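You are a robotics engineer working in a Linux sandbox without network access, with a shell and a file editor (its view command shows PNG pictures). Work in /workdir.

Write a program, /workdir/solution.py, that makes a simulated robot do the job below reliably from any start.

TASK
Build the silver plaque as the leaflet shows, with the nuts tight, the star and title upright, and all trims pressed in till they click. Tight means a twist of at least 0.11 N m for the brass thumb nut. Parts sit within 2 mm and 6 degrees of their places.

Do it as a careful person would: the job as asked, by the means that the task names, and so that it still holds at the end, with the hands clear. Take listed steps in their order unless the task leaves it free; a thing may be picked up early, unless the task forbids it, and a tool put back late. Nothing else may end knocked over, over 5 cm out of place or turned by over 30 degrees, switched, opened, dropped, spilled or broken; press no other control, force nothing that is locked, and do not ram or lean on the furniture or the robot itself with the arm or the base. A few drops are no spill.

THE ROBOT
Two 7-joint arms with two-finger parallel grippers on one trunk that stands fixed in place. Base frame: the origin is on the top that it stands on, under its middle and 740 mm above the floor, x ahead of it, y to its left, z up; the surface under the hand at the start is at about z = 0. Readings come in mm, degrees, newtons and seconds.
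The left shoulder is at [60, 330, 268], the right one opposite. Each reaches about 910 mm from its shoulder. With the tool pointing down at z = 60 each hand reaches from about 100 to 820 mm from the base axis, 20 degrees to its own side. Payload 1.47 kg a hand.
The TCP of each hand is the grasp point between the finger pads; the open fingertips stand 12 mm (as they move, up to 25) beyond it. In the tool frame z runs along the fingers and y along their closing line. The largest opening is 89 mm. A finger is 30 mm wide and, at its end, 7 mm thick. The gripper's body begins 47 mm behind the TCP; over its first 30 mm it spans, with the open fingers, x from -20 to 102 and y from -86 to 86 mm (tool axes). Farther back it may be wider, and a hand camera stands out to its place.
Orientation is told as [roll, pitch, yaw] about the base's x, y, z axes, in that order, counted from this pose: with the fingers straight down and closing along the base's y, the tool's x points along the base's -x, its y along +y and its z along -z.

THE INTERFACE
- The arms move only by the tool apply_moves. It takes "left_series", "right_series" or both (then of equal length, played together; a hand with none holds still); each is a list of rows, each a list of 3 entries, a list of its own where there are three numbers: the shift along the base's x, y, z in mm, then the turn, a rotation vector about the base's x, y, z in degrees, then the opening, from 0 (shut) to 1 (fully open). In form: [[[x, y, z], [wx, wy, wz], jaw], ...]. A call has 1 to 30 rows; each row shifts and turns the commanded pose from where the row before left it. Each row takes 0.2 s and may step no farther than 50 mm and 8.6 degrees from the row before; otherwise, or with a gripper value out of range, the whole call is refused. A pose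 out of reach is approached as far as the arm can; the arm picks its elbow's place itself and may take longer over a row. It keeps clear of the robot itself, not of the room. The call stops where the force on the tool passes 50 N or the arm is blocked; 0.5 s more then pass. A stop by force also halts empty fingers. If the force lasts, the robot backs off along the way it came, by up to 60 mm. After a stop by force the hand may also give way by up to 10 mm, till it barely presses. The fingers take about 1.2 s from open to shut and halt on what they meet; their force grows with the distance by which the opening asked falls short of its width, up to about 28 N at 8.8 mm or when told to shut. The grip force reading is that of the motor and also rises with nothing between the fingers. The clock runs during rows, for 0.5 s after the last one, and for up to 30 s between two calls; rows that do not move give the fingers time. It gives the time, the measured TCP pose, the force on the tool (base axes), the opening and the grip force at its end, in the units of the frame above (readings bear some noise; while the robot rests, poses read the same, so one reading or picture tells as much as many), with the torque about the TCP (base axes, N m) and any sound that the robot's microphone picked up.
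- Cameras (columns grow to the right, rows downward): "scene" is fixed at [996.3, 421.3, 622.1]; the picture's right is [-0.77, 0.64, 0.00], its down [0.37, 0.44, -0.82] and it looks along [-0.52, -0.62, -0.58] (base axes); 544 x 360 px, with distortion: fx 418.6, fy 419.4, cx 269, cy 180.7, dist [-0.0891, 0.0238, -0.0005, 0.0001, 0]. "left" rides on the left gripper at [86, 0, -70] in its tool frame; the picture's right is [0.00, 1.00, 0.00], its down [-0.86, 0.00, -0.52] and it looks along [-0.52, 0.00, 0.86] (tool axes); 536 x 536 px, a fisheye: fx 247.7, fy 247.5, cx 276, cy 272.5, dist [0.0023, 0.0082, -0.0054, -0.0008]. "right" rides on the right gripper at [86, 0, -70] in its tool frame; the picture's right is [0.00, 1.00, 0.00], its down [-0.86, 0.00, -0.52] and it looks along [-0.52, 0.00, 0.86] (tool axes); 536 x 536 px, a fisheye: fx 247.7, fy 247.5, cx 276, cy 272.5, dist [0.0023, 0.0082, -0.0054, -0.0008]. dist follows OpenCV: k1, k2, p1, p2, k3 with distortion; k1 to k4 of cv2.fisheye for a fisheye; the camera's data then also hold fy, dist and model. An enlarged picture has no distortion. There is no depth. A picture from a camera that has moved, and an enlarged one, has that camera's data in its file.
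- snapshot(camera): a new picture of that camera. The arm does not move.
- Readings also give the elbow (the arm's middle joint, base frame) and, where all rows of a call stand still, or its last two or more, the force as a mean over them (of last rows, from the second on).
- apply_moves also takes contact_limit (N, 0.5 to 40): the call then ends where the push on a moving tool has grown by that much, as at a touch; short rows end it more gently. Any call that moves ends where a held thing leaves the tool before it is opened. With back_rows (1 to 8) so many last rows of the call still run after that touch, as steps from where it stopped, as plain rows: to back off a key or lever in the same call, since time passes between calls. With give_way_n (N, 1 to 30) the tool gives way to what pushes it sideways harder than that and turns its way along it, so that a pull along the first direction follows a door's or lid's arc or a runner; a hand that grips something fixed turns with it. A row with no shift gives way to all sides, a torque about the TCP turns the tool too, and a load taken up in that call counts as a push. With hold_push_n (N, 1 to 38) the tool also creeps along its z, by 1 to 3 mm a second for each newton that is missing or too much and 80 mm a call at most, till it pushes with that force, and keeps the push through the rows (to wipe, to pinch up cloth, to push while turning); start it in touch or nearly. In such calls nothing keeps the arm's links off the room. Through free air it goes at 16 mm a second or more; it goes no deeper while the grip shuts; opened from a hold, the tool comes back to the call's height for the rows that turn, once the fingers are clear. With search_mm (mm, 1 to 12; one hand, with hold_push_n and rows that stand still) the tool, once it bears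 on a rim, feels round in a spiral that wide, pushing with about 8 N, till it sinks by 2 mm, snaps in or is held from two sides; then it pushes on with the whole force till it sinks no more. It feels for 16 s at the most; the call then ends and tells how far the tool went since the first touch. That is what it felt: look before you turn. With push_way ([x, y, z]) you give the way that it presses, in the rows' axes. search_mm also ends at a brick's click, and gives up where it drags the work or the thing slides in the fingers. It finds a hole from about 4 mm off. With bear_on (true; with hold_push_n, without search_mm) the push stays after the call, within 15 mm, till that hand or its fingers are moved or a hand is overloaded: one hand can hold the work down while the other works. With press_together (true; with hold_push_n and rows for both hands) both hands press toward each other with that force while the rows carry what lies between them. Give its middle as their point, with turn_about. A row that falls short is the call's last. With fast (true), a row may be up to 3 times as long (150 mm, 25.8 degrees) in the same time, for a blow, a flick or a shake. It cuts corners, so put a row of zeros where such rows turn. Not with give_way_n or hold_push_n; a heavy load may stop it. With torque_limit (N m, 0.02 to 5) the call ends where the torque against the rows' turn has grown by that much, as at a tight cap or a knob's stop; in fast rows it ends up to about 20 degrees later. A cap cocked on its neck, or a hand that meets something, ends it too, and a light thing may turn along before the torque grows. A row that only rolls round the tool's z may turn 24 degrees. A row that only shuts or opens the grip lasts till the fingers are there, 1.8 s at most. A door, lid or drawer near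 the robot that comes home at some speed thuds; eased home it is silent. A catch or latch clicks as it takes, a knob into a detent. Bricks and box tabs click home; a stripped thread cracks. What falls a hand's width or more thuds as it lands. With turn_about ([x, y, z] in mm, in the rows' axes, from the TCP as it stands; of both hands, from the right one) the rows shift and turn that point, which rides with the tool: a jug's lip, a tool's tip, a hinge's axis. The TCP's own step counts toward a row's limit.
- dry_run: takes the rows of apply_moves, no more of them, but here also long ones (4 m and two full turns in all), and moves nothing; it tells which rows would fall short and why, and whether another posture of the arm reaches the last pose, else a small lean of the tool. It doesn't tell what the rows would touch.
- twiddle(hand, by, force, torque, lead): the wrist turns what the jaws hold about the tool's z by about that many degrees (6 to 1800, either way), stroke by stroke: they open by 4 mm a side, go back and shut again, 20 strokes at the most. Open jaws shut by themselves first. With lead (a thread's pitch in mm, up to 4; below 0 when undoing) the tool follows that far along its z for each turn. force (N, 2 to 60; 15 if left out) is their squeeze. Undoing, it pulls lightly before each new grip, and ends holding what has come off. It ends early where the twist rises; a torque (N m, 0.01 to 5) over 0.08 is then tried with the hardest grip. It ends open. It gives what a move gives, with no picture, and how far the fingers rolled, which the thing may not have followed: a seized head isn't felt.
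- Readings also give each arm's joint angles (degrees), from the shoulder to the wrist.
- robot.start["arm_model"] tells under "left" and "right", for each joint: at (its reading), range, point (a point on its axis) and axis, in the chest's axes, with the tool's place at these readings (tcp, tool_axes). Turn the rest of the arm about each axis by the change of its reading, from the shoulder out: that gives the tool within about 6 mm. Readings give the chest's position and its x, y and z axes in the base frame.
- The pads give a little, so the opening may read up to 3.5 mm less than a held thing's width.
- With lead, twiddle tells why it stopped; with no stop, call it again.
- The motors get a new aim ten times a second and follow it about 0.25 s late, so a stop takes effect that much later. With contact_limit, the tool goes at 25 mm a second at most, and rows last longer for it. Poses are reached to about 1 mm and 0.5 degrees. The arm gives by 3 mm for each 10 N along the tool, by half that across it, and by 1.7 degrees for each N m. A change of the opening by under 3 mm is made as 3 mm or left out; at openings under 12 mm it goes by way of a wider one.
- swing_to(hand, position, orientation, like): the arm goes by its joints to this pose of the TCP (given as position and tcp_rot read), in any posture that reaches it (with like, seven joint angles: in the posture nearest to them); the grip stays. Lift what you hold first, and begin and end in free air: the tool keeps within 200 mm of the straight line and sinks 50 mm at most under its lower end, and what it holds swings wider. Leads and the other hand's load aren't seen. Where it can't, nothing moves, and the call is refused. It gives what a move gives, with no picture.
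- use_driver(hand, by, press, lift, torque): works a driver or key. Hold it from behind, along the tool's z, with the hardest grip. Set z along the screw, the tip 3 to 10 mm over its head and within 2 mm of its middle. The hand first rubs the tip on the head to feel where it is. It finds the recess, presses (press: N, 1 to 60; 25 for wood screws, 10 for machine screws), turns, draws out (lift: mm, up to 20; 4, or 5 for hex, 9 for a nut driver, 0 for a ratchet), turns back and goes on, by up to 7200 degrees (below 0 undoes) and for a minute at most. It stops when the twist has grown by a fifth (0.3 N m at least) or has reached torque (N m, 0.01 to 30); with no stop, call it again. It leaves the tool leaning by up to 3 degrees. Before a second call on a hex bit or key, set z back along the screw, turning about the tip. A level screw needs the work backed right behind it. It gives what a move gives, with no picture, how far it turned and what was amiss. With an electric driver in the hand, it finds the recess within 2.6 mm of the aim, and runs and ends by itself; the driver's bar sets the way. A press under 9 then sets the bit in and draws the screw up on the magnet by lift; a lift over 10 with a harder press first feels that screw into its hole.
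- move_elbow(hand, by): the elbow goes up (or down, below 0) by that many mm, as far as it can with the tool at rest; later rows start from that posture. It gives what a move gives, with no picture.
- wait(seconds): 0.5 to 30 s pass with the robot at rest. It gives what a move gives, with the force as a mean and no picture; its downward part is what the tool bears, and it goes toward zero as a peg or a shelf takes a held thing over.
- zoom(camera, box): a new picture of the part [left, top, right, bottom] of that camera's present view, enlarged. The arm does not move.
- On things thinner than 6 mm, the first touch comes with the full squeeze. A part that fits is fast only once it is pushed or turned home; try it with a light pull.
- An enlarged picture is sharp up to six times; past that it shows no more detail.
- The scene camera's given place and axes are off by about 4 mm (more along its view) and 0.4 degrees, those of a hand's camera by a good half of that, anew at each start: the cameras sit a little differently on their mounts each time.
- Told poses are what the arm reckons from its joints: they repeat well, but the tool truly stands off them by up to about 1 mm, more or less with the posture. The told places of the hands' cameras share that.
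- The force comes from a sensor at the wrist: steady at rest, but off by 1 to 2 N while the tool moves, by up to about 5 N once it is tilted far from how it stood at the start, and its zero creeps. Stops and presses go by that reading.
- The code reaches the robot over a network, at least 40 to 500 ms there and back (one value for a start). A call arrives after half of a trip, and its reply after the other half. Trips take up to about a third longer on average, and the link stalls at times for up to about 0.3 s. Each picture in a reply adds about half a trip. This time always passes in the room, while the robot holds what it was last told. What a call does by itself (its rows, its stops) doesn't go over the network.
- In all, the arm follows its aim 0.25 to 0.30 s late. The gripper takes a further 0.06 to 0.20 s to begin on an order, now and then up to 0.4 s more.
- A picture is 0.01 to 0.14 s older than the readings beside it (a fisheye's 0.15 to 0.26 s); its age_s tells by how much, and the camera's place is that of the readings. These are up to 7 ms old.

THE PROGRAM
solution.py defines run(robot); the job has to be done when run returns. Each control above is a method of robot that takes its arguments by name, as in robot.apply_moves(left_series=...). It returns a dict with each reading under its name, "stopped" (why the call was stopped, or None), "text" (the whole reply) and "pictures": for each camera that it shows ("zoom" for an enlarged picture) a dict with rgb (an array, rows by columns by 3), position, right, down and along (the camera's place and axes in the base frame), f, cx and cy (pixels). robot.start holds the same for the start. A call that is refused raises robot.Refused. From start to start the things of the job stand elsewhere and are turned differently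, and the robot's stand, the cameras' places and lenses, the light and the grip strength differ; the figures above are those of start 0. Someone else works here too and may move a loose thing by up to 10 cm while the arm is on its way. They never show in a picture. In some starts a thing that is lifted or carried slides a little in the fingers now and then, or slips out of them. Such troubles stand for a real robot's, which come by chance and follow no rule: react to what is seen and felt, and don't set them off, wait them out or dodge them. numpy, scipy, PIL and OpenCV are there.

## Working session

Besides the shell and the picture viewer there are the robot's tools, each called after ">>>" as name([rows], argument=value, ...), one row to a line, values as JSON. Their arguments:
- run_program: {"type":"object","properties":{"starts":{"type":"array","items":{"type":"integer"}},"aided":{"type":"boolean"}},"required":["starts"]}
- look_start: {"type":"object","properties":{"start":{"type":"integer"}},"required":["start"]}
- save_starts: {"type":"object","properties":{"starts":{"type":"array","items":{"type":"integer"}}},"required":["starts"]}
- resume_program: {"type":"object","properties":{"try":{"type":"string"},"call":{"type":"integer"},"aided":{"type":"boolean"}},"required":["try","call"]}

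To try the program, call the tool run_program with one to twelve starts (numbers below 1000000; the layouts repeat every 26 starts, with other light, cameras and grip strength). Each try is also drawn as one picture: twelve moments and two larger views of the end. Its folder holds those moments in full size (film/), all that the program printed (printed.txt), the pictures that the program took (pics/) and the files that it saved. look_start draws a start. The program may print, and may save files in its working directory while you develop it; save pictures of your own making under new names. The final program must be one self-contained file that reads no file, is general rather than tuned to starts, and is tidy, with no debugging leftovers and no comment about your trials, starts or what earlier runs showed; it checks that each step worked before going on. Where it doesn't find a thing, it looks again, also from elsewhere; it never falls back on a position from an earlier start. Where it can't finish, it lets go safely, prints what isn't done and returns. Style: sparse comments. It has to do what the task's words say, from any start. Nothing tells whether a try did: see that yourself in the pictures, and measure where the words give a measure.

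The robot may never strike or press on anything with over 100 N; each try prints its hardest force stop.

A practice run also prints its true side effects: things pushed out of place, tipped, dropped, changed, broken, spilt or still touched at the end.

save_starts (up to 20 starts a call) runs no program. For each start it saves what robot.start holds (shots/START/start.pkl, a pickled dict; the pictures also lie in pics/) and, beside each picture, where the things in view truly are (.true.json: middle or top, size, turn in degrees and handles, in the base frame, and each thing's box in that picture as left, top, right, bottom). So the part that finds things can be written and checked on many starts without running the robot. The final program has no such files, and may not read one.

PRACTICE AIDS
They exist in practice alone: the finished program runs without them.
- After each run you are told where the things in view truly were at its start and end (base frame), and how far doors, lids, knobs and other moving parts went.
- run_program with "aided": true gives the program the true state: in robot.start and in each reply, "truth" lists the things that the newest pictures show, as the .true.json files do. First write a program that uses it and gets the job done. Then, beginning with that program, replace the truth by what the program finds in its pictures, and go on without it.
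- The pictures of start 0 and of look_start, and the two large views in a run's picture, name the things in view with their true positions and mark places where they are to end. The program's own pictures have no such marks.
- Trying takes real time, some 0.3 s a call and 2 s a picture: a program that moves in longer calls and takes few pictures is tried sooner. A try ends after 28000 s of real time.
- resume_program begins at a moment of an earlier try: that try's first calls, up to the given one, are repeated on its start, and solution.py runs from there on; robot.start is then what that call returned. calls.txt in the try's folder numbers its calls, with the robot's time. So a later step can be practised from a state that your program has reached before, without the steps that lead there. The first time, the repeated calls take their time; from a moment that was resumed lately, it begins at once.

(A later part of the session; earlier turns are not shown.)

```bash
cd /workdir && cat src/e_arm.py src/f_planning.py
```

```text
class Trouble(Exception):
    """A step did not work."""


SAFE_HEIGHT = 112.0
GIVE = np.array([0.12, 0.12, 0.3])  # mm by which the arm gives for each newton


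def finger_boxes(gap):
    """The spans of the pads, their backing and the knuckles, in the tool's frame."""
    tip, half = tip_reach(gap), gap / 2
    return [spans for side in (-1, 1) for spans in (
        ((-15, 15), (side * half, side * (half + 6.5)), (tip - 40, tip)),
        ((-9, 9), (side * half, side * (half + 12.5)), (tip - 45, tip - 8)),
        ((-15, 15), (side * min(half, 12), side * (1.45 * half + 30)), (-60, tip - 42)))]


BODY = ((-25, 28), (-62, 62), (-130, -45))
WRIST = (0, 0, -247)


def yaw_of_tool(at):
    return yaw_of(at[:3, :3] @ FINGERS_DOWN)


def upright(at, height):
    return pose((*at[:2, 3], height), tool_axes(yaw_of_tool(at)))


def leans(at):
    return bool(at[2, 2] > -0.95)


def cramped(joints):
    """By how many degrees the upper arm is too near to the leaflet's top edge, or wound up too far."""
    inward, down, twist = joints[:3]
    return max(10 - inward, down - inward - 18, abs(down) - 52, abs(twist) - 75)


class Arm:
    """One arm; aim is the pose that it has been told to hold."""

    def __init__(self, rig, side):
        self.rig, self.side = rig, side
        self.mount, self.model = Mount(), rig.reading["arm_model"][side]
        first = View(rig.reading["pictures"][side], self.mount)
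        self.lens, self.mount.white = first.lens, white_of(first.rgb)
        self.sign = 1 if side == "left" else -1
        self.shoulder = np.array([60.0, 330.0 * self.sign, 268.0])
        self.opening, self.aim, self.load = self.gap, self.at, None

    def read(self, name):
        return self.rig.reading[f"{self.side}_{name}"]

    @property
    def at(self):
        axes = Rotation.from_euler("xyz", self.read("tcp_rot"), degrees=True).as_matrix()
        return pose(self.read("position"), axes @ FINGERS_DOWN)

    @property
    def gap(self):
        return self.read("finger_gap")

    @property
    def joints(self):
        return np.array(self.read("joint angles"), float)

    @property
    def force(self):
        return np.array(self.read("ft_force"), float)

    def middle(self, place):
        """The yaw at which the wrist is near the middle of its range, over that place."""
        return 155 * self.sign + bearing(place[:2] - self.shoulder[:2])

    def beyond(self, goal):
        """How far goal lies outside the reach of a nearly straight arm."""
        wrist = carry(goal, WRIST) - self.shoulder
        return norm(wrist[:2]) - 76 - np.sqrt(max(640 ** 2 - wrist[2] ** 2, 0))

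    def strain(self, goal):
        return abs(wrap(yaw_of_tool(goal) - self.middle(goal[:3, 3]))) + 360 * (self.beyond(goal) > 0)

    def rates(self, joints):
        """How the tool shifts, in metres, and turns with each joint."""
        moved, axes = np.eye(4), []
        for angle, at, point, axis in zip(joints, self.model["at"], self.model["point"], self.model["axis"]):
            axes.append((carry(moved, point), moved[:3, :3] @ axis))
            moved = moved @ pose(point, turn(np.multiply(axis, angle - at))) @ inverse(pose(point))
        tcp = carry(moved, self.model["tcp"])
        return np.array([np.r_[np.cross(axis, tcp - point) / 1000, axis] for point, axis in axes]).T

    def cramp(self, joints, rows):
        """How cramped the arm gets on these rows, along which its joints turn as little as they can."""
        worst = cramped(joints)
        for shift, by, _ in rows:
            joints = joints + np.linalg.pinv(self.rates(joints)) @ np.r_[np.degrees(shift) / 1000, by]
            worst = max(worst, cramped(joints))
        return worst

    def swivel(self, goals):
        """Swings the elbow round, with the tool at rest, if the arm would get cramped on its way through the goals."""
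        rows = self.rows(goals)
        options = [(self.cramp(self.joints, rows), [])]
        for side in (1, -1) * int(options[0][0] > 0):
            way = [self.joints]
            for count in range(1, 7):
                idle = np.linalg.svd(self.rates(way[-1]))[2][-1]
                way.append(way[-1] + 22 * side * np.sign(idle[0] - idle[2]) * idle)
                options.append((max(self.cramp(way[-1], rows), -12) + count, way[1:]))
        orientation = Rotation.from_matrix(self.aim[:3, :3] @ FINGERS_DOWN).as_euler("xyz", degrees=True)
        for like in min(options, key=lambda option: option[0])[1]:
            if self.rig.call("swing_to", hand=self.side, position=self.aim[:3, 3].tolist(),
                             orientation=orientation.tolist(), like=like.tolist())["stopped"]:
                self.aim = self.at
                break

    def rows(self, goals, step=48.0, pause=0):
        """Rows from the aim through the goals, which keep the wrist in its range."""
        rows, last = [], self.aim
        near = self.middle(last[:3, 3]) + self.sign * self.joints[6]
        for goal in goals:
            yaws = [around + wrap(yaw_of_tool(a) - around)
                    for a, around in ((last, near), (goal, self.middle(goal[:3, 3])))]
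            leans = [turn(-UP * yaw) @ a[:3, :3] for yaw, a in zip(yaws, (last, goal))]
            lean, shift = turn_of(leans[1] @ leans[0].T), goal[:3, 3] - last[:3, 3]
            rolls = norm(shift) + norm(lean) + abs(last[2, 2] + 1) < 1e-6
            swing = np.hypot(yaws[1] - yaws[0], norm(lean)) / (23.0 if rolls else 8.2)
            count = int(np.ceil(max(norm(shift) / step, swing, 1e-6)))
            axes = [turn(UP * np.interp(k, (0, 1), yaws)) @ turn(lean * k) @ leans[0]
                    for k in np.linspace(0, 1, count + 1)]
            rows += [self.row(shift / count, turn_of(b @ a.T)) for a, b in zip(axes, axes[1:])] + [self.row()] * pause
            last, near = goal, yaws[1]
        return rows

    def row(self, shift=(0, 0, 0), by=(0, 0, 0), opening=None):
        return [[round(float(v), 4) for v in shift], [round(float(v), 4) for v in by],
                float(np.clip((self.opening if opening is None else opening) / 89, 0, 1))]

    def play(self, rows, aim=None, **options):
        """Runs the rows, which end at aim if that is known, and tells why they stopped, if they did."""
        for first in range(0, len(rows), 30):
            stopped = self.rig.call("apply_moves", **{f"{self.side}_series": rows[first:first + 30]},
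                                    **options)["stopped"]
            if stopped:
                break
        self.aim = self.at if stopped or aim is None else aim
        if self.load and self.gap < self.load.least - 4:
            raise Trouble(f"the {self.load.kind.name} has slipped out")
        return stopped

    def off(self, goal, point=(0, 0, 0)):
        """The shift of a point of the tool, and the turn, that are still missing to goal."""
        at = self.at
        return carry(goal, point) - carry(at, point), turn_of(goal[:3, :3] @ at[:3, :3].T)

    def go(self, *goals, step=48.0):
        for _ in range(3):
            stopped = self.play(self.rows(goals, step, 1), goals[-1])
            shift, angle = self.off(goals[-1])
            if stopped or (norm(shift) < 2.5 and norm(angle) < 1.5):
                break
            self.aim, goals = self.at, goals[-1:]
        if stopped or norm(shift) > 4 or norm(angle) > 3:
            raise Trouble(f"the {self.side} hand did not get to {goals[-1][:3, 3].round()}")
        self.aim = nudged(goals[-1], -0.3 * np.r_[shift, angle])

    def travel(self, goal, opening=None, then=()):
        """Goes up, across with the fingers down, and down to goal, with the elbow set for the poses that come then."""
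        start = self.aim
        heights = [max(a[2, 3], SAFE_HEIGHT) for a in (start, goal)]
        top = shifted(goal, UP * (heights[1] - goal[2, 3]))
        up = [shifted(start, UP * (heights[0] - start[2, 3]))] * int(start[2, 3] < SAFE_HEIGHT - 3)
        if abs(self.joints[2]) > 90:
            # Only an arm that is drawn in can unwind.
            up.append(pose(self.shoulder + (330, 0, -30), tool_axes(155 * self.sign)))
        across = [upright(start, heights[0])] * leans(start) + [upright(goal, heights[1]) if leans(goal) else top]
        down = [top] * leans(goal) + [goal] * int(goal[2, 3] < heights[1])
        if opening is not None:
            self.opening = opening
        if self.cramp(self.joints, self.rows([*up, *across, *down, *then])) <= 0:
            self.go(*up, *across, *down)
        else:
            for stage, ahead in ((up, []), (across, across), (down, [*down, *then])):
                if ahead:
                    self.swivel(ahead)
                if stage:
                    self.go(*stage)
        if opening is not None and abs(self.gap - opening) > 2.5:
            self.grip(opening)

    def settle(self, goal, within, point=(0, 0, 25)):
        """Takes out what the arm is still off goal; it ignores steps of a millimetre, so it comes anew."""
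        for _ in range(3):
            shift, angle = self.off(goal, point)
            if norm(shift[:2]) < within and abs(shift[2]) < 0.4 + within and norm(angle) < 0.1 + within:
                break
            shift -= np.cross(np.radians(angle), goal[:3, :3] @ point)
            away = np.cross(UP, heading(bearing(goal[:3, 3] - self.shoulder))) + 3 * UP
            self.play([self.row(0.65 * shift + away, 0.65 * angle + UP), self.row(-away, -UP), self.row()])
        self.aim = goal

    def feel(self, down, limit=2.0, step=1.2, way=-UP):
        """Moves slowly down by so much, and tells whether something was met on the way."""
        goal = shifted(self.aim, way * down)
        return bool(self.play(self.rows([goal], step), goal, contact_limit=limit))

    def rise(self, by=14.0):
        if self.feel(-by, 7.0, 3.5):
            raise Trouble(f"the {self.side} hand is caught")

    def grip(self, opening):
        self.opening = opening
        self.play([self.row()], self.aim)

    def ease(self, rest):
        """Gives way until the force on the tool is back at rest."""
        for _ in range(4):
            if norm(self.force - rest) < 2.5:
                break
            self.play([self.row(GIVE * (self.force - rest)), self.row()])
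        self.aim = self.at

    def search(self, width):
        """Feels round under a light push until the held part sinks in."""
        rest = self.force
        self.play([self.row()] * 3, hold_push_n=8, search_mm=width)
        self.ease(rest)

    def press(self, force, done=lambda: False):
        """Pushes down harder and harder, giving way to the sides, until done() or up to that force."""
        rest = self.force
        for _ in range(8):
            load = self.force - rest
            if done() or (load[2] > force - 2 and norm(load[:2]) < force / 5):
                break
            step = GIVE * (*load[:2], -min(10.0, force - load[2]))
            if self.play([self.row(step / 2)] * 2 + [self.row()], contact_limit=22):
                break
        self.ease(rest)

    def look(self, points=None):
        """A picture of the hand's camera, enlarged round the points if any are given."""
        if points is None:
            picture = self.rig.picture("snapshot", camera=self.side)[self.side]
        else:
            frame = zoom_box(self.lens, carry(inverse(self.at @ CAMERA @ self.mount.fix), points))
            picture = self.rig.picture("zoom", camera=self.side, box=frame)["zoom"]
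        view = View(picture, self.mount)
        view.tool = view.told @ inverse(CAMERA)
        view.hide([carry(view.tool, box(*spans)) for spans in [BODY] + finger_boxes(self.gap)])
        return view

    def look_from(self, goal, points=None, opening=None):
        """Looks from goal, or from as near to it as the arm reaches."""
        inward = heading(bearing(self.shoulder - goal[:3, 3]))
        self.travel(shifted(goal, inward * max(self.beyond(goal) + 12, 0)), opening)
        return self.look(points)


class Rig:
    def __init__(self, robot):
        self.robot, self.reading, self.clicks = robot, dict(robot.start), 0
        self.left, self.right = Arm(self, "left"), Arm(self, "right")

    def ask(self, name, **arguments):
        try:
            reply = getattr(self.robot, name)(**arguments)
        except self.robot.Refused as refusal:
            raise Trouble(f"{name} was refused: {refusal}") from refusal
        self.clicks += sum(line.startswith("heard") and ("snap" in line or "click" in line)
                           for line in reply["text"].splitlines())
        return reply

    def call(self, name, **arguments):
        self.reading = self.ask(name, **arguments)
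        return self.reading

    def picture(self, name, **arguments):
        return self.ask(name, **arguments)["pictures"]


STEEP = 5.0  # a gap above a thing counts this many times a gap beside it
CORNER = 11.0  # from the middle of a pad to its rounded corner
WRIST_RANGE = 150.0
PROPPED = 46.0  # the tilt at which a gem rests on its pin and its rim
OFFSETS = {COLLAR: (0, -7, 7), NUT: (0, -5, 5), STAR: (0, -4, 4), TITLE: (0, -6, 6), RED_GEM: (-7, 7), BLUE_GEM: (-10, 10)}


@functools.lru_cache(maxsize=None)
def hand_points(gap):
    """Points spread over the hand, in the tool's frame."""
    wide = [BODY, ((28, 108), (-28, 28), (-100, -49)), ((-56, -25), (-30, 30), (-120, -69)),
            ((-48, 48), (-48, 48), (-230, -130))]
    points = np.concatenate([box(*(np.linspace(a, b, int(abs(b - a) / spacing) + 2) for a, b in spans))
                             for k, spans in enumerate(finger_boxes(gap) + wide)
                             for spacing in [4.5 if k in (0, 1, 3, 4) else 14]])
    corner = np.maximum(np.c_[abs(points[:, 0]) - CORNER, points[:, 2] - tip_reach(gap) + 4], 0)
    shrink = corner * (1 - 4 / np.maximum(norm(corner), 4))[:, None]
    return points - np.c_[np.sign(points[:, 0]) * shrink[:, 0], 0 * shrink[:, 0], shrink[:, 1]]


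class Obstacles:
    """The table, the leaflet's side of it, and upright prisms round the given (pose, points)."""

    def __init__(self, things):
        ways = np.array([heading(angle) for angle in range(0, 360, 30)])
        self.sides = np.array([ways @ turn(UP * bearing(at[:3, 1])).T for at, _ in things])
        points = [carry(*thing) for thing in things]
        self.limits = np.array([(p @ sides.T).max(0) for p, sides in zip(points, self.sides)])
        self.tops = np.array([p[:, 2].max() for p in points])

    def outside(self, points):
        return ((points @ self.sides.reshape(-1, 3).T).reshape(-1, *self.limits.shape) - self.limits).max(-1)

    def room(self, points):
        free = min((points[:, 0] + 0.27 * points[:, 2] - 295).min(), STEEP * points[:, 2].min())
        low = points[points[:, 2] < self.tops.max() + 5]
        return np.maximum(self.outside(low), STEEP * (low[:, 2:] - self.tops)).min(initial=free)

    def level_under(self, point):
        return self.tops[(self.outside(point[None])[0] < 0) & (self.tops < point[2] + 2)].max(initial=0.0)

    def hand_room(self, goal, *gaps):
        return min(self.room(carry(goal, hand_points(round(gap)))) for gap in gaps)


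class Grip:
    """A way to hold a part: the tool's pose at the pick, and the part's pose in the tool's frame.

    least is the width that is left if the part turns between the pads.
    """

    def __init__(self, kind, goal, held, width, opening, score=0.0):
        self.kind, self.goal, self.held = kind, goal, held
        self.width, self.least, self.opening, self.score = width, width, opening, score


def square_holds(kind, at):
    """(the tool's axes, the part's axes and its point between the pads, width) of the holds that square the part."""
    for angle, width, middle in kind.ways:
        closing = at[:3, :3] @ heading(angle)
        if abs(closing[2]) < (0.36 if kind.period else 0.2):
            axes = tool_axes(bearing(closing) - 90)
            squared = axes.T @ turn(np.degrees(np.cross(closing, axes[:, 1]))) @ at[:3, :3]
            yield axes, squared, middle * heading(angle) + UP * kind.hold, width


def any_holds(kind, at):
    """The same for holds on whatever sides the part turns to the fingers."""
    for axes in map(tool_axes, range(0, 360, 10)):
        lies = axes.T @ at[:3, :3]
        points = kind.points @ lies.T
        yield axes, lies, (points.min(0) + points.max(0)) / 2 @ lies, np.ptp(points[:, 1])


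def grips(arm, kind, at, holds, obstacles, offsets, depths):
    """The grips from straight above that leave room, with the part so far along and so far up the pads."""
    for (axes, lies, point, width), offset in itertools.product(holds(kind, at), offsets):
        options = []
        for depth, spare in itertools.product(depths, (9.0, 5.0)):
            within = np.array([offset, 0, tip_reach(width) - depth])
            goal = pose(carry(at, point) - axes @ within, axes)
            if arm.strain(goal) > WRIST_RANGE:
                break
            room = obstacles.hand_room(goal, width + spare, width)
            score = min(room, spare / 2 - 0.5) + 0.8 * depth - 0.08 * abs(offset) - (arm.strain(goal) / 130) ** 4
            if room > 0.7:
                options.append(Grip(kind, goal, pose(within - lies @ point, lies), width, width + spare, score))
            if room > 4:
                break
        if options:
            yield max(options, key=lambda grip: grip.score)


def sheet_grips(arm, sheet, at, obstacles):
    """The grips on the sheet's edges, square to its face, that leave room."""
    floor = carry(at, sheet.points)[:, 2].min()
    for (angle, width, middle, merit), side, (clear, spare) in itertools.product(
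            sheet.ways, (-90, 90), ((0.9, 8.0), (0.9, 5.0), (sheet.height / 2, 5.0))):
        held = inverse(pose((*middle, clear + tip_reach(width)), tool_axes(angle + side)))
        goal = at @ inverse(held)
        lowest = carry(goal, hand_points(round(width + spare)))[:, 2].min()
        room = min(obstacles.hand_room(goal, width + spare), STEEP * (lowest - floor))
        if room > 0.7 and arm.strain(goal) < WRIST_RANGE:
            score = merit + min(room, 2.5) + spare / 4 - clear - (arm.strain(goal) / 130) ** 4
            yield Grip(sheet, goal, held, width, width + spare, score)


def rough_grips(arm, kind, at, obstacles):
    """Grips that only serve to get a part out of a tight place."""
    for grip in grips(arm, kind, at, any_holds, obstacles, (-CORNER, 0, CORNER), (2.5, 1.0, -0.3)):
        grip.least, grip.score = np.ptp(kind.points, axis=0).min(), grip.score - grip.width / 3
        yield grip


def drags(arm, kind, at, obstacles):
    """(pose of the shut fingers on the part's top, shift) for short moves of the part, toward more room first."""
    points, middle = carry(at, kind.points), carry(at, kind.middle)
    top = np.r_[middle[:2], points[:, 2].max() + tip_reach(0) - 0.5]
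    goals = [pose(top + axes @ (x, y, 0), axes) for axes in map(tool_axes, range(0, 360, 15))
             for x in (0, -8, 8) for y in (0, -3, 3)]
    goals = [goal for goal in goals if arm.strain(goal) < 110 and obstacles.hand_room(goal, 0) > 0.7]
    shifts = [length * heading(way) for length in (7, 14) for way in range(0, 360, 20)]
    for shift in sorted(shifts, key=lambda shift: -obstacles.room(middle + shift + ring(20, 0))):
        if obstacles.room(points + 0.6 * shift + UP) > -1:
            yield from ((goal, shift) for goal in goals if obstacles.hand_room(shifted(goal, shift), 0) > 0.7)


def counter_grip(arm, grip, tool):
    """The arm's grip, from the opposite side, on what the other hand's tool holds."""
    kind, at = grip.kind, tool @ grip.held
    if kind in SHEETS:
        at = at @ pose(UP * SHEET, turn((180, 0, 0)))
        ways = [way for way in kind.ways if abs(heading(way[0]) @ grip.held[1, :3]) > 0.7]
        angle, width, middle, _ = max(ways, key=lambda way: norm(carry(at, (*way[2], 0)) - tool[:3, 3]))
    else:
        angle = bearing(grip.held[0, :3])
        points = kind.points @ turn(UP * angle)
        width, middle = np.ptp(points[:, 0]), (turn(UP * angle) @ (points.min(0) + points.max(0)) / 2)[:2]
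    place = (*middle, tip_reach(width) + 3 * (kind in KINDS))
    goal = max((at @ pose(place, tool_axes(angle + side)) for side in (-90, 90)),
               key=lambda goal: (round(goal[2, 0]), -arm.strain(goal)))
    return Grip(kind, goal, inverse(goal) @ at, width, width + (14 if kind in SHEETS else 10))


def righting(grip):
    """The lean that brings the held part nearest to upright with the hand off the floor, and the tilt then left."""
    tilt = wrap(np.degrees(np.arctan2(grip.held[0, 2], -grip.held[2, 2])) - 30) + 30
    wanted = PROPPED if grip.kind in GEMS and tilt > 62 else 0.0
    part, hand = carry(grip.held, grip.kind.points), hand_points(round(grip.width))
    for lean in np.linspace(np.clip(tilt - wanted, -32, 65), 0, 9):
        up = tool_axes(0, lean)[2]
        if (hand @ up).min() > (part @ up).min() + 1:
            break
    return lean, abs(tilt - lean)


def placings(arm, grip, seat, obstacles):
    """(ease, pose of the tool) for the turns at which the held part can be set on its seat."""
    step = 360 if grip.kind is TITLE else grip.kind.period or 6
    goals = [seat @ flat(0, 0, 0, angle) @ inverse(grip.held) for angle in range(0, 360, step)]
    drop = UP * 7 * (grip.kind in SHEETS)
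    options = [(obstacles.hand_room(shifted(goal, drop), grip.width + 4.5, grip.width), goal)
               for goal in goals if arm.strain(goal) < WRIST_RANGE]
    return [(min(room, 3.5) - (arm.strain(goal) / 130) ** 4, goal) for room, goal in options if room > 0.7]


def placeable(arm, options, seat, obstacles):
    """The grips from which the part can be set on its seat, with the ease of that in their score."""
    eases = {}
    for grip in options:
        key = (grip.width, *grip.held[:3, 3].round(), *grip.held[:2, 0].round() * bool(grip.kind.period))
        if key not in eases:
            eases[key] = max((ease for ease, _ in placings(arm, grip, seat, obstacles)), default=None)
        if eases[key] is not None:
            grip.score += 1.5 * eases[key] - 0.3 * abs(grip.held[0, 3]) * (grip.kind is NUT)
            yield grip


def overhead(arm, place, height=135.0):
    """The pose at which the camera is straight over that place."""
    axes = tool_axes(90 * arm.sign)
    return pose((*place[:2], height) - axes @ (CAMERA[0, 3], 0, 0), axes)


def around(points, margin=8.0):
    low, high = points.min(0) - (margin, margin, 0), points.max(0) + (margin, margin, 0)
    return box(*np.linspace(low, high, 3).T)
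```

```bash
cd /workdir && cat src/g_bench.py
```

```text
class Part:
    def __init__(self, kind, at, quality):
        self.kind, self.at, self.quality, self.misses = kind, at, quality, 0

    @property
    def face_down(self):
        """Whether it is the star or the title and cannot be righted by leaning the hand."""
        return bool(self.kind.period) and tilt_of(self.at) > 140


class Bench:
    """What lies where on the table, as the hands' cameras show it."""

    def __init__(self, rig):
        self.left, self.right = rig.left, rig.right
        self.plaque, self.tray, self.upturned = None, None, False
        self.sheets, self.laid, self.loose, self.fitted = {}, [], [], []

    def obstacles(self, without=None):
        things = [(self.tray, loop) for loop in TRAY_LOOPS]
        things += [(self.plaque, oblong(170, 126, BOARD))]
        things += [(self.plaque @ sheet.seat, bar) for sheet in self.laid for bar in sheet.bars]
        things += [(self.plaque, ring(3.2, POST_TOP, 12, *corner)) for corner in CORNERS]
        things += [(self.plaque, ring(2.6, PIN_TOP, 12, WINDOW_X)), (self.plaque, ring(5.0, SHOULDER, 12, WINDOW_X))]
        things += [(self.plaque @ seat, kind.points) for kind, seat in self.fitted]
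        things += [(at, sheet.points) for sheet, at in self.sheets.items() if sheet is not without]
        return Obstacles(things + [(part.at, part.kind.points) for part in self.loose if part is not without])

    @property
    def front(self):
        return max([BOARD] + [sheet.seat[2, 3] + SHEET for sheet in self.laid])

    def overviews(self, arm):
        """Wide views of the table: from where the hand is, then from other places."""
        if arm.aim[2, 3] < SAFE_HEIGHT:
            arm.travel(upright(arm.aim, 135))
        yield arm.look()
        for x, y in ((470, 300), (470, 50), (600, -50), (420, 400), (360, -200)):
            yield self.overview(arm, x, y * arm.sign)

    @staticmethod
    def overview(arm, x, y):
        return arm.look_from(overhead(arm, (x, y), 270))

    @staticmethod
    def laid_out(view, z):
        return TopView(view, (290, view.place[1] - 400), (690, view.place[1] + 400), z, 2.0)

    def find_tray(self):
        for view in self.overviews(self.left):
            found = self.laid_out(view, 7).outlines(TRAY_LOOPS, ["silver"])
            if found and found[0][0] > 0.6:
                self.tray = shifted(found[0][1], -UP * 7)
                return
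        raise Trouble("the tray is not to be seen")

    def spot_plaque(self, view):
        found = self.laid_out(view, 16).outlines(BOARD_LOOPS, ["board"], 180)
        resting = [at for at in self.sheets.values() if at[2, 3] == CARD_REST]
        return [shifted(at, -UP * 16) for _, at in found
                if at[0, 3] < 640 and all(apart(at, other) > 60 for other in resting)][:2]

    def fit_plaque(self, arm, rough):
        """Looks closely at the board, and tells whether it is there."""
        covered = any(apart(at, rough) < 110 and at[2, 3] > self.front + 5 for at in self.sheets.values())
        view = arm.look_from(overhead(arm, rough[:3, 3], 270 if covered else 135),
                             carry(rough, around(BOARD_SOLID.points, 14)))
        view.hide([carry(at, sheet.points) for sheet, at in self.sheets.items()])
        at, quality = rough, 0.0
        # Two opposite edges alone make a fair fit, so anything less than a good one is tried from the sides too.
        for shift in ((0, 0), (20, 0), (-20, 0), (0, 20), (0, -20)):
            if quality < 0.7:
                at, quality = surest([(at, quality)] + [
                    fit([view], BOARD_SOLID, rough @ flat(*shift, 0), (9, 9, 1, 0, 0, 5), reaches, board_edge)
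                    for reaches in ((4, 2, 1, 1), (12, 7, 4, 2, 1, 1))])
        stayed = self.plaque is not None and apart(at, self.plaque) < 3
        if quality < (0.35 if stayed else 0.52) or abs(at[2, 3]) > 3.5:
            return False
        turned = [at, at @ flat(0, 0, 0, 180)]
        if self.plaque is None:
            # The middle post, which stands out against the smooth wood, is nearer to the top end.
            marks = [crispness(view, carry(a, POST_HEAD)) for a in turned]
            if max(marks) < max(6, 2.5 * min(marks)):
                return False
        else:
            marks = [a[:3, 0] @ self.plaque[:3, 0] for a in turned]
        self.plaque = shifted(turned[int(np.argmax(marks))], -UP * at[2, 3])
        return True

    def see_plaque(self, arm):
        if self.plaque is not None and self.fit_plaque(arm, self.plaque):
            return
        for view in self.overviews(arm):
            for rough in self.spot_plaque(view):
                if self.fit_plaque(arm, rough) or any(self.fit_plaque(arm, at) for at in self.spot_plaque(arm.look())[:1]):
                    return
        raise Trouble("the plaque back is not to be seen")

    def sight(self, arm, target):
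        """Corrects the plaque's pose by the posts or holes that the held part goes to, as far as they show."""
        view = arm.look(carry(self.plaque, around(target.points, 14)))
        view.hide([carry(view.tool @ arm.load.held, arm.load.kind.points)])
        if view.shows(view.project(carry(self.plaque, target.points))).mean() < 0.2:
            return
        loose = (1.5, 1.5, 0, 0, 0, np.ptp(target.points[:, 0]) > 50)
        at, quality = surest(fit([view], target, self.plaque, loose, (reach, 1.3, 0.8, 0.8),
                                 first_edge if target is FRONT_FACE else any_edge) for reach in (1.3, 2.5))
        if quality < 0.4:
            raise Trouble("the plaque is not where it was")
        self.plaque = at

    def spot_sheet(self, view, sheet, levels, colours):
        """(score, pose) of what looks like the sheet, best first; what is known to be another sheet scores less."""
        others = {**{other: self.plaque @ other.seat for other in self.laid}, **self.sheets}
        taken = [at @ flat(WINDOW_X * (sheet is MIRROR), 0, 0) for other, at in others.items() if other is not sheet]
        found = [(score - 0.3 * any(apart(at, other) < 14 for other in taken), shifted(at, -UP * sheet.height))
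                 for z in levels for score, at in self.laid_out(view, z).outlines(sheet.loops, colours, sheet.period)]
        places = []
        for score, at in sorted(found, key=lambda f: -f[0]):
            if 325 < at[0, 3] < 655 and all(apart(at, other) > 25 for _, other in places):
                places.append((score, at))
        return places

    def spot_leaning(self, view, sheet, colours):
        """(score, pose) of what looks like the sheet on the slopes that rest against the plaque."""
        rim = np.vstack([oblong(170, 126, BOARD), oblong(134, 90, self.front), np.c_[CORNERS, [POST_TOP] * 4]])
        found = []
        for way, tilt in itertools.product(range(0, 360, 30), (45, 65)):
            axes = turn(UP * way) @ turn((0, tilt, 0))
            props = rim[rim[:, 2] < np.ptp(sheet.points[:, 1]) * np.sin(np.radians(tilt))]
            slope = self.plaque @ pose(axes[:, 2] * (props @ axes[:, 2]).max(), axes)
            seen = view.within(slope)
            if seen.place[2] > 0.5 * norm(seen.place):
                top = TopView(seen, (-95, -140), (115, 140), sheet.height, 2.0)
                found += [(score, slope @ shifted(at, -UP * sheet.height))
                          for score, at in top.outlines(sheet.loops, colours, sheet.period)]
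        return sorted(((score, at) for score, at in found if 10 < at[2, 3] < 75 and apart(at, self.plaque) < 125),
                      key=lambda f: -f[0])

    def spot_sheets(self, view):
        for sheet in sorted(SHEETS, key=lambda s: s is MIRROR):
            found = self.spot_sheet(view, sheet, [CARD_REST + SHEET], [sheet.colour])
            if found and found[0][0] > 0.55:
                self.sheets[sheet] = found[0][1]

    @staticmethod
    def resting(arm, sheet, rough):
        """A close view of the sheet, and its pose if it lies on its rests."""
        view = arm.look_from(overhead(arm, carry(rough, UP * 70), max(135, rough[2, 3] + 110)),
                             carry(rough, around(sheet.points, 18)))
        level = flat(*rough[:2, 3], CARD_REST, yaw_of(rough))
        at, quality = surest(fit([view], sheet.face, level, (9, 9, 2, 0, 0, 4), (reach, 5, 3, 2, 1, 1))
                             for reach in (5, 10))
        rests = quality > 0.68 and abs(at[2, 3] - CARD_REST) < (1.8 if arm.mount.known else 11)
        return view, flat(*at[:2, 3], CARD_REST, yaw_of(at)) if rests and side_shown(view, sheet, at) else None

    def fit_sheet(self, arm, sheet, rough):
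        """Looks closely at the sheet, from three sides if it is off its rests, and tells whether it is there."""
        view, at = self.resting(arm, sheet, rough)
        if at is None:
            over = (*carry(rough, UP * 100)[:2], max(160, rough[2, 3] + 125))
            views = [view] + [arm.look_from(pose(over, tool_axes(yaw * arm.sign)), carry(rough, around(sheet.points, 18)))
                              for yaw in (80, 180)]
            at, quality = locate_sheet(views, sheet, rough)
            covered = apart(at, self.plaque) < 30 and at[2, 3] < sheet.seat[2, 3] - 2.5
            if quality < 0.55 or covered or not side_shown(view, sheet, at):
                return False
        self.sheets[sheet], self.upturned = at, side_shown(view, sheet, at) == "back"
        return True

    def see_sheet(self, arm, sheet):
        if sheet in self.sheets and self.fit_sheet(arm, sheet, self.sheets.pop(sheet)):
            return self.sheets[sheet]
        colours = [sheet.colour] + ["brown"] * (sheet is not MIRROR)
        for view in self.overviews(arm):
            found = self.spot_sheet(view, sheet, (5, 19, 40, 62), colours) + self.spot_leaning(view, sheet, colours)[:1]
            if any(self.fit_sheet(arm, sheet, rough) for _, rough in sorted(found, key=lambda f: -f[0])[:2]):
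                return self.sheets[sheet]
        raise Trouble(f"the {sheet.name} is not to be seen")

    def calibrate(self, arm):
        """Finds how the camera sits on the hand, from views of one card at different rolls of the wrist."""
        for sheet in (BLUE, BROWN, RED) if arm is self.left else (BROWN, RED, BLUE):
            at = self.resting(arm, sheet, self.sheets[sheet])[1] if sheet in self.sheets else None
            if at is None:
                continue
            views = []
            for yaw, height, over in ((65, 130, 1), (65, 150, 0), (150, 150, 0), (235, 150, 0), (250, 130, 1)):
                axes = tool_axes(yaw * arm.sign)
                views.append(arm.look_from(pose((*at[:2, 3], height) - axes @ (over * CAMERA[0, 3], 0, 0), axes),
                                           carry(at, around(sheet.points, 12))))
            at, quality = calibrate(views, sheet.face, at, (9, 9, 0.1, 0.1, 0.1, 3), (9, 5, 3, 2, 1, 1))
            arm.mount.known = quality > 0.6
            if arm.mount.known:
                return
            arm.mount.fix = np.eye(4)
        self.spot_sheets(self.overview(arm, 470, -200))
        raise Trouble("no card shows well enough to check the camera by")

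    def examine(self, kind, rough, doubt=False):
        """The small part near rough, seen from three sides, or from five if there is doubt; else None."""
        arm, frame, views = self.left, around(rough[None], 38 if kind.period else 24), []
        for yaws in ((70, 160, 245), (115, 205)):
            views += [arm.look_from(pose((*rough[:2], max(SAFE_HEIGHT, rough[2] + 85)), tool_axes(yaw)), frame, 36)
                      for yaw in sorted(yaws, reverse=yaw_of_tool(arm.aim) % 360 > 160)]
            at, quality = locate(views, kind, rough)
            if quality < 0.3 or (quality > 0.6 and not doubt):
                break
        if quality <= 0.4 or any(apart(at, self.plaque @ seat) < 7 for _, seat in self.fitted):
            return None
        floor = self.obstacles().level_under(at[:3, 3])
        gap = min((level - at[2, 3] for level in (floor, floor + kind.depth)), key=abs)
        return Part(kind, shifted(at, UP * gap) if tilt_of(at) < 1 and abs(gap) < 2.2 else at, quality)

    def look_again(self, part):
        self.loose.remove(part)
        found = self.examine(part.kind, carry(part.at, part.kind.middle), part.misses > 0)
        if found is None or any(apart(found.at, other.at) < 8 for other in self.loose):
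            raise Trouble(f"the {part.kind.name} is no longer where it was")
        part.at, part.quality = found.at, found.quality
        self.loose.append(part)

    def wanted(self, kind):
        return kind.count - sum(other is kind for other, _ in self.fitted)

    def missing(self):
        return [kind for kind in KINDS if sum(part.kind is kind for part in self.loose) < self.wanted(kind)]

    def tile(self, x, y, yaw):
        """A view of a piece of the table, and the small parts that show in it."""
        view = self.left.look_from(pose((x, y, 230), tool_axes(yaw)), around(np.array([[x, y, 10.0]]), 105), 36)
        bare = copy.copy(view)
        bare.hidden = view.hidden.copy()
        bare.hide([carry(self.plaque, box((-85, 85), (-63, 63), (0, BOARD))),
                   carry(self.plaque, box((-67, 67), (-45, 45), (BOARD, self.front)))]
                  + [carry(self.plaque @ seat, kind.points) for kind, seat in self.fitted]
                  + [carry(at, sheet.points) for sheet, at in self.sheets.items()])
        return view, TopView(bare, (max(x - 120, 305), y - 130), (x + 120, y + 130), 10).small_parts()

    def on_plaque(self, yaw):
        """The small parts that show on the plaque from that side."""
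        middle = self.plaque[:3, 3]
        view = self.left.look_from(pose((*middle[:2], 200), tool_axes(yaw)), carry(self.plaque, around(BOARD_SOLID.points)))
        view.hide([carry(self.plaque @ seat, kind.points) for kind, seat in self.fitted])
        return [found for found in TopView(view, middle - 105, middle + 105, self.front + 5).small_parts()
                if (abs(carry(inverse(self.plaque), found[2][:3, 3])[:2]) < (95, 73)).all()]

    def take_in(self, sightings, known, kinds, alike=True):
        """Adds the sighted parts of these kinds; those not known to lie there are looked at closely."""
        places = []
        for kind, _, at in sorted(sightings, key=lambda found: -found[1]):
            if not any(other.covers(there, at[:3, 3]) for other, there in places):
                places.append((kind, at))
        # A part on its edge may have looked like another of its colour.
        places = [(kind, at) for seen, at in places for kind in kinds
                  if kind is seen or (alike and kind.colour == seen.colour
                                      and all(apart(at, part.at) > 20 for part in self.loose))]
        while places:
            kind, at = places.pop(int(np.argmin([apart(at, self.left.aim) for _, at in places])))
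            same = [part for part in known + self.loose
                    if part.kind is kind and norm(carry(part.at, kind.middle)[:2] - at[:2, 3]) < 6]
            part = same[0] if same else self.examine(kind, at[:3, 3])
            if part and not any(apart(part.at, other.at) < 8 for other in self.loose):
                self.loose.append(part)

    def survey(self):
        """Finds the small parts: round the tray first, and farther off while any is missing."""
        known, self.loose = self.loose, []
        y = self.tray[1, 3]
        views, found = zip(*(self.tile(*place, 180) for place in
                             ((400, y - 90), (560, y - 90), (560, y + 90), (400, y + 90))))
        tray, quality = fit(views, TRAY_FACE, self.tray, (9, 9, 0, 0, 0, 4), (9, 5, 3, 2, 1.5))
        if quality < 0.25:
            self.find_tray()
            raise Trouble("the tray has moved")
        if apart(tray, self.tray) > 1.5:
            known = []
        self.tray = tray
        self.take_in(sum(found, []), known, [kind for kind in KINDS if self.wanted(kind)], alike=False)
        self.take_in(sum(found, []), [], [kind for kind in self.missing() if kind.period])
        if self.missing():
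            self.see_plaque(self.left)
        for yaw in (90, 170, 250):
            if self.missing():
                self.take_in(self.on_plaque(yaw), [], self.missing())
        for dy, x, yaw in ((-130, 430, 240), (-130, 590, 120), (-330, 590, 120), (-330, 430, 120),
                           (70, 430, 110), (70, 600, 240), (250, 560, 180), (250, 400, 180)):
            if self.missing():
                self.take_in(self.tile(x, y + dy, yaw)[1], [], self.missing())
```

```bash
cd /workdir && sed -n 1,300p src/h_job.py
```

```text
FIRST_TURN = 200.0  # by which a nut is turned as it is set on its post


class Job:
    def __init__(self, robot):
        self.rig = Rig(robot)
        self.left, self.right = self.rig.left, self.rig.right
        self.bench = Bench(self.rig)
        self.stale, self.clicks, self.foiled = True, 0, []

    def steps(self):
        """(what is to be done, method, arguments), in the leaflet's order."""
        steps = [("finding the parts", self.find_parts), ("setting the small parts upright", self.tidy_all),
                 ("readying the right hand", self.change_hands)]
        steps += [(sheet.name, self.lay, sheet) for sheet in SHEETS]
        steps += [("parking the right hand", self.park, self.right)]
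        steps += [("collar", self.put_collar, flat(*corner, FRONT)) for corner in CORNERS]
        steps += [("nut", self.put_nut, flat(*corner, NUT_BASE)) for corner in CORNERS]
        return steps + [(kind.name, self.put_trim, kind, seat) for kind, seat in TRIMS]

    def persist(self, name, step, *arguments):
        for _ in range(7):
            try:
                step(*arguments)
                return True
            except Trouble as trouble:
                print(f"{name}: {trouble}")
                self.let_go()
        return False

    def let_go(self):
        """Sets down what the hands hold and lifts them off the work."""
        self.stale = True
        for arm in (self.left, self.right):
            try:
                if arm.load and arm.gap >= arm.load.least - 4:
                    arm.rise()
                    self.put_back(arm)
            except Trouble as trouble:
                print(f"setting down: {trouble}")
            try:
                if arm.aim[2, 3] < SAFE_HEIGHT - 3 or arm.load:
                    self.release(arm, 5)
                    arm.travel(upright(arm.aim, max(SAFE_HEIGHT, arm.aim[2, 3])))
            except Trouble as trouble:
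                print(f"backing off: {trouble}")

    def put_back(self, arm):
        arm.travel(shifted(arm.load.goal, UP * 25))
        arm.feel(27, 2.0, 1.5)
        self.release(arm, 6)

    def park(self, arm):
        goal = pose((450, -600 if arm is self.right else 420, 270), tool_axes(90 * arm.sign))
        if apart(goal, arm.aim) > 5:
            arm.travel(goal)

    def find_parts(self):
        bench, left = self.bench, self.left
        if not bench.sheets:
            bench.spot_sheets(bench.overview(self.right, 470, -300))
        self.park(self.right)
        if bench.tray is None:
            bench.find_tray()
        left.opening = 36
        if not left.mount.known:
            bench.calibrate(left)
        bench.see_plaque(left)
        self.refresh()

    def change_hands(self):
        self.park(self.left)
        self.right.opening = 50
        self.bench.calibrate(self.right)

    def refresh(self):
        if self.stale:
            self.park(self.right)
            self.bench.survey()
            self.stale = False

    # Picking up and setting down

    def choose(self, options):
        """The best of the grips, with those counted down that are like one that has failed."""
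        def promise(grip):
            return grip.score - 4 * sum(apart(grip.goal, goal) < 5 and abs(grip.goal[:3, 1] @ goal[:3, 1]) > 0.9
                                        for goal in self.foiled)

        return max(options, key=promise, default=None)

    def close_on(self, arm, grip, above):
        """Feels its way round the part from that far above, and grips it."""
        self.foiled.append(grip.goal)
        way = grip.goal[:3, 2]
        hover = shifted(grip.goal, -way * above)
        arm.go(hover, step=15)
        arm.settle(hover, 0.6)
        if arm.feel(above, 3.5, 2.5, way):
            if arm.off(grip.goal)[0] @ way > 1.5:
                raise Trouble(f"the fingers met something over the {grip.kind.name}")
            arm.feel(-1.0, way=way)
        arm.grip(grip.least - 7)
        if not grip.least - 3.5 < arm.gap < grip.width + 2.5:
            raise Trouble(f"the fingers missed the {grip.kind.name}")
        grip.held[:3, 3] += arm.off(grip.goal)[0] @ grip.goal[:3, :3] * (1, 0, 1)
        arm.load = grip

    def take(self, arm, grip, above):
        self.close_on(arm, grip, above)
        arm.rise()
        self.foiled.pop()

    @staticmethod
    def release(arm, spare):
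        arm.load = None
        arm.grip(min(arm.gap + spare, 89))
        arm.rise()

    def confirm(self, part, grip):
        """Looks at the part from above the grip, and tells whether it still lies as it was thought to."""
        arm, kind = self.left, part.kind
        arm.travel(shifted(grip.goal, UP * 45), grip.opening)
        view = tinted(arm.look(around(carry(part.at, kind.points), 14)), kind.colour, part.at[:3, 3])
        at, quality = fit([view], kind.solid, part.at, (1.5, 1.5, 0, 0, 0, 2 * bool(kind.period)), (3, 2, 1, 1),
                          tinted_edge)
        return apart(at, part.at) < 2 and (quality + coverage([view], kind, at)) / 2 > min(0.5, part.quality - 0.15)

    def pick(self, part, plan):
        """Picks the part up by the best grip that plan gives for it, if there is one."""
        grip = self.choose(plan(part))
        if grip and (part.misses or not self.confirm(part, grip)):
            self.bench.look_again(part)
            grip = self.choose(plan(part))
            if grip:
                self.left.travel(shifted(grip.goal, UP * 45), grip.opening)
        if grip:
            part.misses += 1
            top = carry(part.at, part.kind.points)[:, 2].max()
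            self.take(self.left, grip, top + 5 + tip_reach(grip.width) - grip.goal[2, 3])
            self.bench.loose.remove(part)
        return grip

    def check_held(self, arm, grip):
        """Takes in by a look how the part sits in the fingers."""
        kind = grip.kind
        if kind in SHEETS:
            view = arm.look(carry(arm.at @ grip.held, around(kind.face.points))).riding()
            tries = [fit([view], kind.face, grip.held, (2, 1, 0.7, 1, 1, 1), (3, 2, 1, 1)),
                     fit([view], kind.face, grip.held, (8, 2, 4, 3, 10, 3), (9, 6, 3, 2, 1, 1))]
        else:
            middle = carry(grip.held, kind.middle)
            view = tinted(arm.look(carry(arm.at, around(middle[None], 34))).riding(), kind.colour, middle)
            tries = [fit([view], kind.solid, grip.held, loose, reaches, tinted_edge) for loose, reaches in (
                ((1.5, 0.3, 0, 0, 0, 2 * (kind is STAR)), (3, 2, 1, 1)),
                ((6, 0.3, 3, 0, 12, 3 * (kind is STAR)), (7, 4, 2, 1, 1)))]
        held, quality = surest([tries[0], (tries[1][0], tries[1][1] - 0.12)])
        if quality > (0.6 if kind in SHEETS else 0.4):
            grip.held = held

    def hand_over(self, giver, taker):
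        """Turns the held part over by passing it to the other hand."""
        giver.travel(pose((450, 25 * giver.sign, 190), tool_axes(90 * giver.sign, 90)))
        self.check_held(giver, giver.load)
        grip = counter_grip(taker, giver.load, giver.at)
        try:
            taker.travel(shifted(grip.goal, -180 * grip.goal[:3, 2]), grip.opening)
            self.close_on(taker, grip, 14)
        finally:
            free = giver if taker.load else taker
            free.load = None
            free.grip(free.gap + 8)
            free.go(shifted(free.aim, -180 * free.aim[:3, 2]), step=20)
            self.park(free)
        return grip

    def next_yaw(self, kind, at):
        """The yaw that the hand needs for the next pick of a part that lies so, or None if it has a choice."""
        if kind is TITLE and tilt_of(at) < 35:
            return yaw_of(at) - yaw_of(self.bench.plaque) + 90
        return bearing(at[:3, 2]) + 180 if 35 < tilt_of(at) < 150 else None

    def set_down(self, arm, lean):
        """Sets the held part on a free spot of the tray, with the hand leaning by so much."""
        grip, kind, bench = arm.load, arm.load.kind, self.bench
        obstacles, options = bench.obstacles(), []
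        spots = carry(bench.tray, box(np.arange(-65, 130, 15), np.arange(-85, 86, 17), [TRAY]))
        margin = min(norm(kind.points[:, :2]).max(), 20)
        spots = [(obstacles.room(spot + ring(margin, 4, 12)), spot) for spot in spots]
        for yaw in arm.sign * (np.arange(70, 126, 18) if lean > 35 else np.arange(45, 270, 20)):
            axes = tool_axes(yaw, lean)
            lies = pose(axes=axes) @ grip.held
            under = (*carry(lies, kind.middle)[:2], carry(lies, kind.points)[:, 2].min())
            for space, spot in spots:
                goal, then = pose(spot - under, axes), self.next_yaw(kind, lies)
                if space > 10 and (then is None or abs(wrap(then - self.left.middle(spot))) < 100):
                    room = obstacles.hand_room(goal, grip.width + 8)
                    if room > 2 and arm.strain(goal) < WRIST_RANGE:
                        effort = (apart(goal, arm.aim) + abs(wrap(yaw - yaw_of_tool(arm.aim))) / 2
                                  + 5 * max(norm(carry(goal, WRIST)[:2] - (380, 280 * arm.sign)) - 150, 0))
                        options.append((min(room, 5) + space / 4 - effort / 100, goal))
        if not options:
            raise Trouble(f"there is no free spot for the {kind.name}")
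        grip.goal = max(options, key=lambda option: option[0])[1]
        arm.travel(shifted(grip.goal, UP * 22))
        arm.feel(16, 3.5, 3.0)
        if arm.at[2, 3] > grip.goal[2, 3] + 2:
            arm.feel(10, 2.0, 0.8)
        bench.loose.append(Part(kind, arm.at @ grip.held, 0.0))
        self.release(arm, 8)
        self.park(self.right)
        bench.look_again(bench.loose[-1])

    def tidy_grips(self, part):
        offsets = (0,) if part.face_down else (-CORNER, -6, 0, 6, CORNER)
        for grip in grips(self.left, part.kind, part.at, square_holds, self.bench.obstacles(part), offsets,
                          (4.0, 2.5, 1.0, -0.3)):
            # A part with a flat underside falls upright by itself from a slant.
            slant = max(0, righting(grip)[1] - 24 * (part.kind.foot is None))
            grip.score -= slant / 8 + abs((part.at[:3, :3].T @ grip.goal[:3, 1])[2]) * 10
            yield grip

    def tidy(self, part):
        """Lifts a part that lies badly and sets it down better; tells whether it could be gripped."""
        grip = self.pick(part, self.tidy_grips)
        if grip and part.face_down:
            self.hand_over(self.left, self.right)
            self.set_down(self.right, 0)
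        elif grip:
            self.set_down(self.left, righting(grip)[0])
        return bool(grip)

    def tidy_all(self):
        self.refresh()
        for _ in range(16):
            tilted = [part for part in self.bench.loose if tilt_of(part.at) > 5 and part.misses < 2]
            if not any(self.tidy(part) for part in sorted(tilted, key=lambda p: apart(p.at, self.left.aim))):
                break

    def fetch(self, kind, seat):
        """Picks up a part of that kind so that it can be set on the seat."""
        bench, arm = self.bench, self.left

        def plan(part):
            if tilt_of(part.at) > 5:
                return []
            obstacles = bench.obstacles(part)
            return placeable(arm, grips(arm, kind, part.at, square_holds, obstacles, OFFSETS[kind], (4.0, 2.5, 1.0)),
                             bench.plaque @ seat, obstacles)

        self.refresh()
        for _ in range(7):
            parts = [part for part in bench.loose if part.kind is kind]
            parts.sort(key=lambda p: 3 * p.misses - 10 * min(p.quality, 0.6) - max((g.score for g in plan(p)), default=-9))
            if not parts:
                raise Trouble(f"no {kind.name} is to be seen")
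            grip = self.pick(parts[0], plan)
            if grip:
                return grip
            if any(self.tidy(part) for part in parts):
                continue
            if not parts[0].misses:
                parts[0].misses += 1
                bench.look_again(parts[0])
            elif not (self.make_room(parts[0]) or self.free(parts[0])):
                break
        raise Trouble(f"the {kind.name} lies where it cannot be gripped")

    def make_room(self, part):
        near = [other for other in self.bench.loose if other is not part and apart(other.at, part.at) < 45]
        return any(self.tidy(other) for other in sorted(near, key=lambda other: apart(other.at, part.at)))

    def free(self, part):
        """Gets a part out of a tight place, by any grip or by drawing it along under the fingertips."""
        arm, kind, bench = self.left, part.kind, self.bench
        grip = self.pick(part, lambda part: rough_grips(arm, kind, part.at, bench.obstacles(part)))
        if grip:
            self.set_down(arm, 0)
            return True
        for goal, shift in drags(arm, kind, part.at, bench.obstacles(part)):
            arm.travel(shifted(goal, UP * 15), 0)
            arm.feel(19, 2.5, 1.8)
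            arm.play([arm.row(-1.2 * UP)] + [arm.row(shift / 6)] * 6, contact_limit=12)
            arm.rise()
            bench.look_again(part)
            return True
        return False

    # Fitting

    def insert(self, arm, grip, goal, rim, sink):
        """Lowers the held part to goal. It meets a post or a hole at the height rim, and has to sink on from there."""
        bottom = carry(goal, grip.held[:3, 3])[2]
        hover = shifted(goal, UP * (rim - bottom + 2.5))
        arm.go(shifted(hover, UP * 8), hover, step=8)
        arm.settle(hover, 0.35, grip.held[:3, 3])

        def sunk():
```

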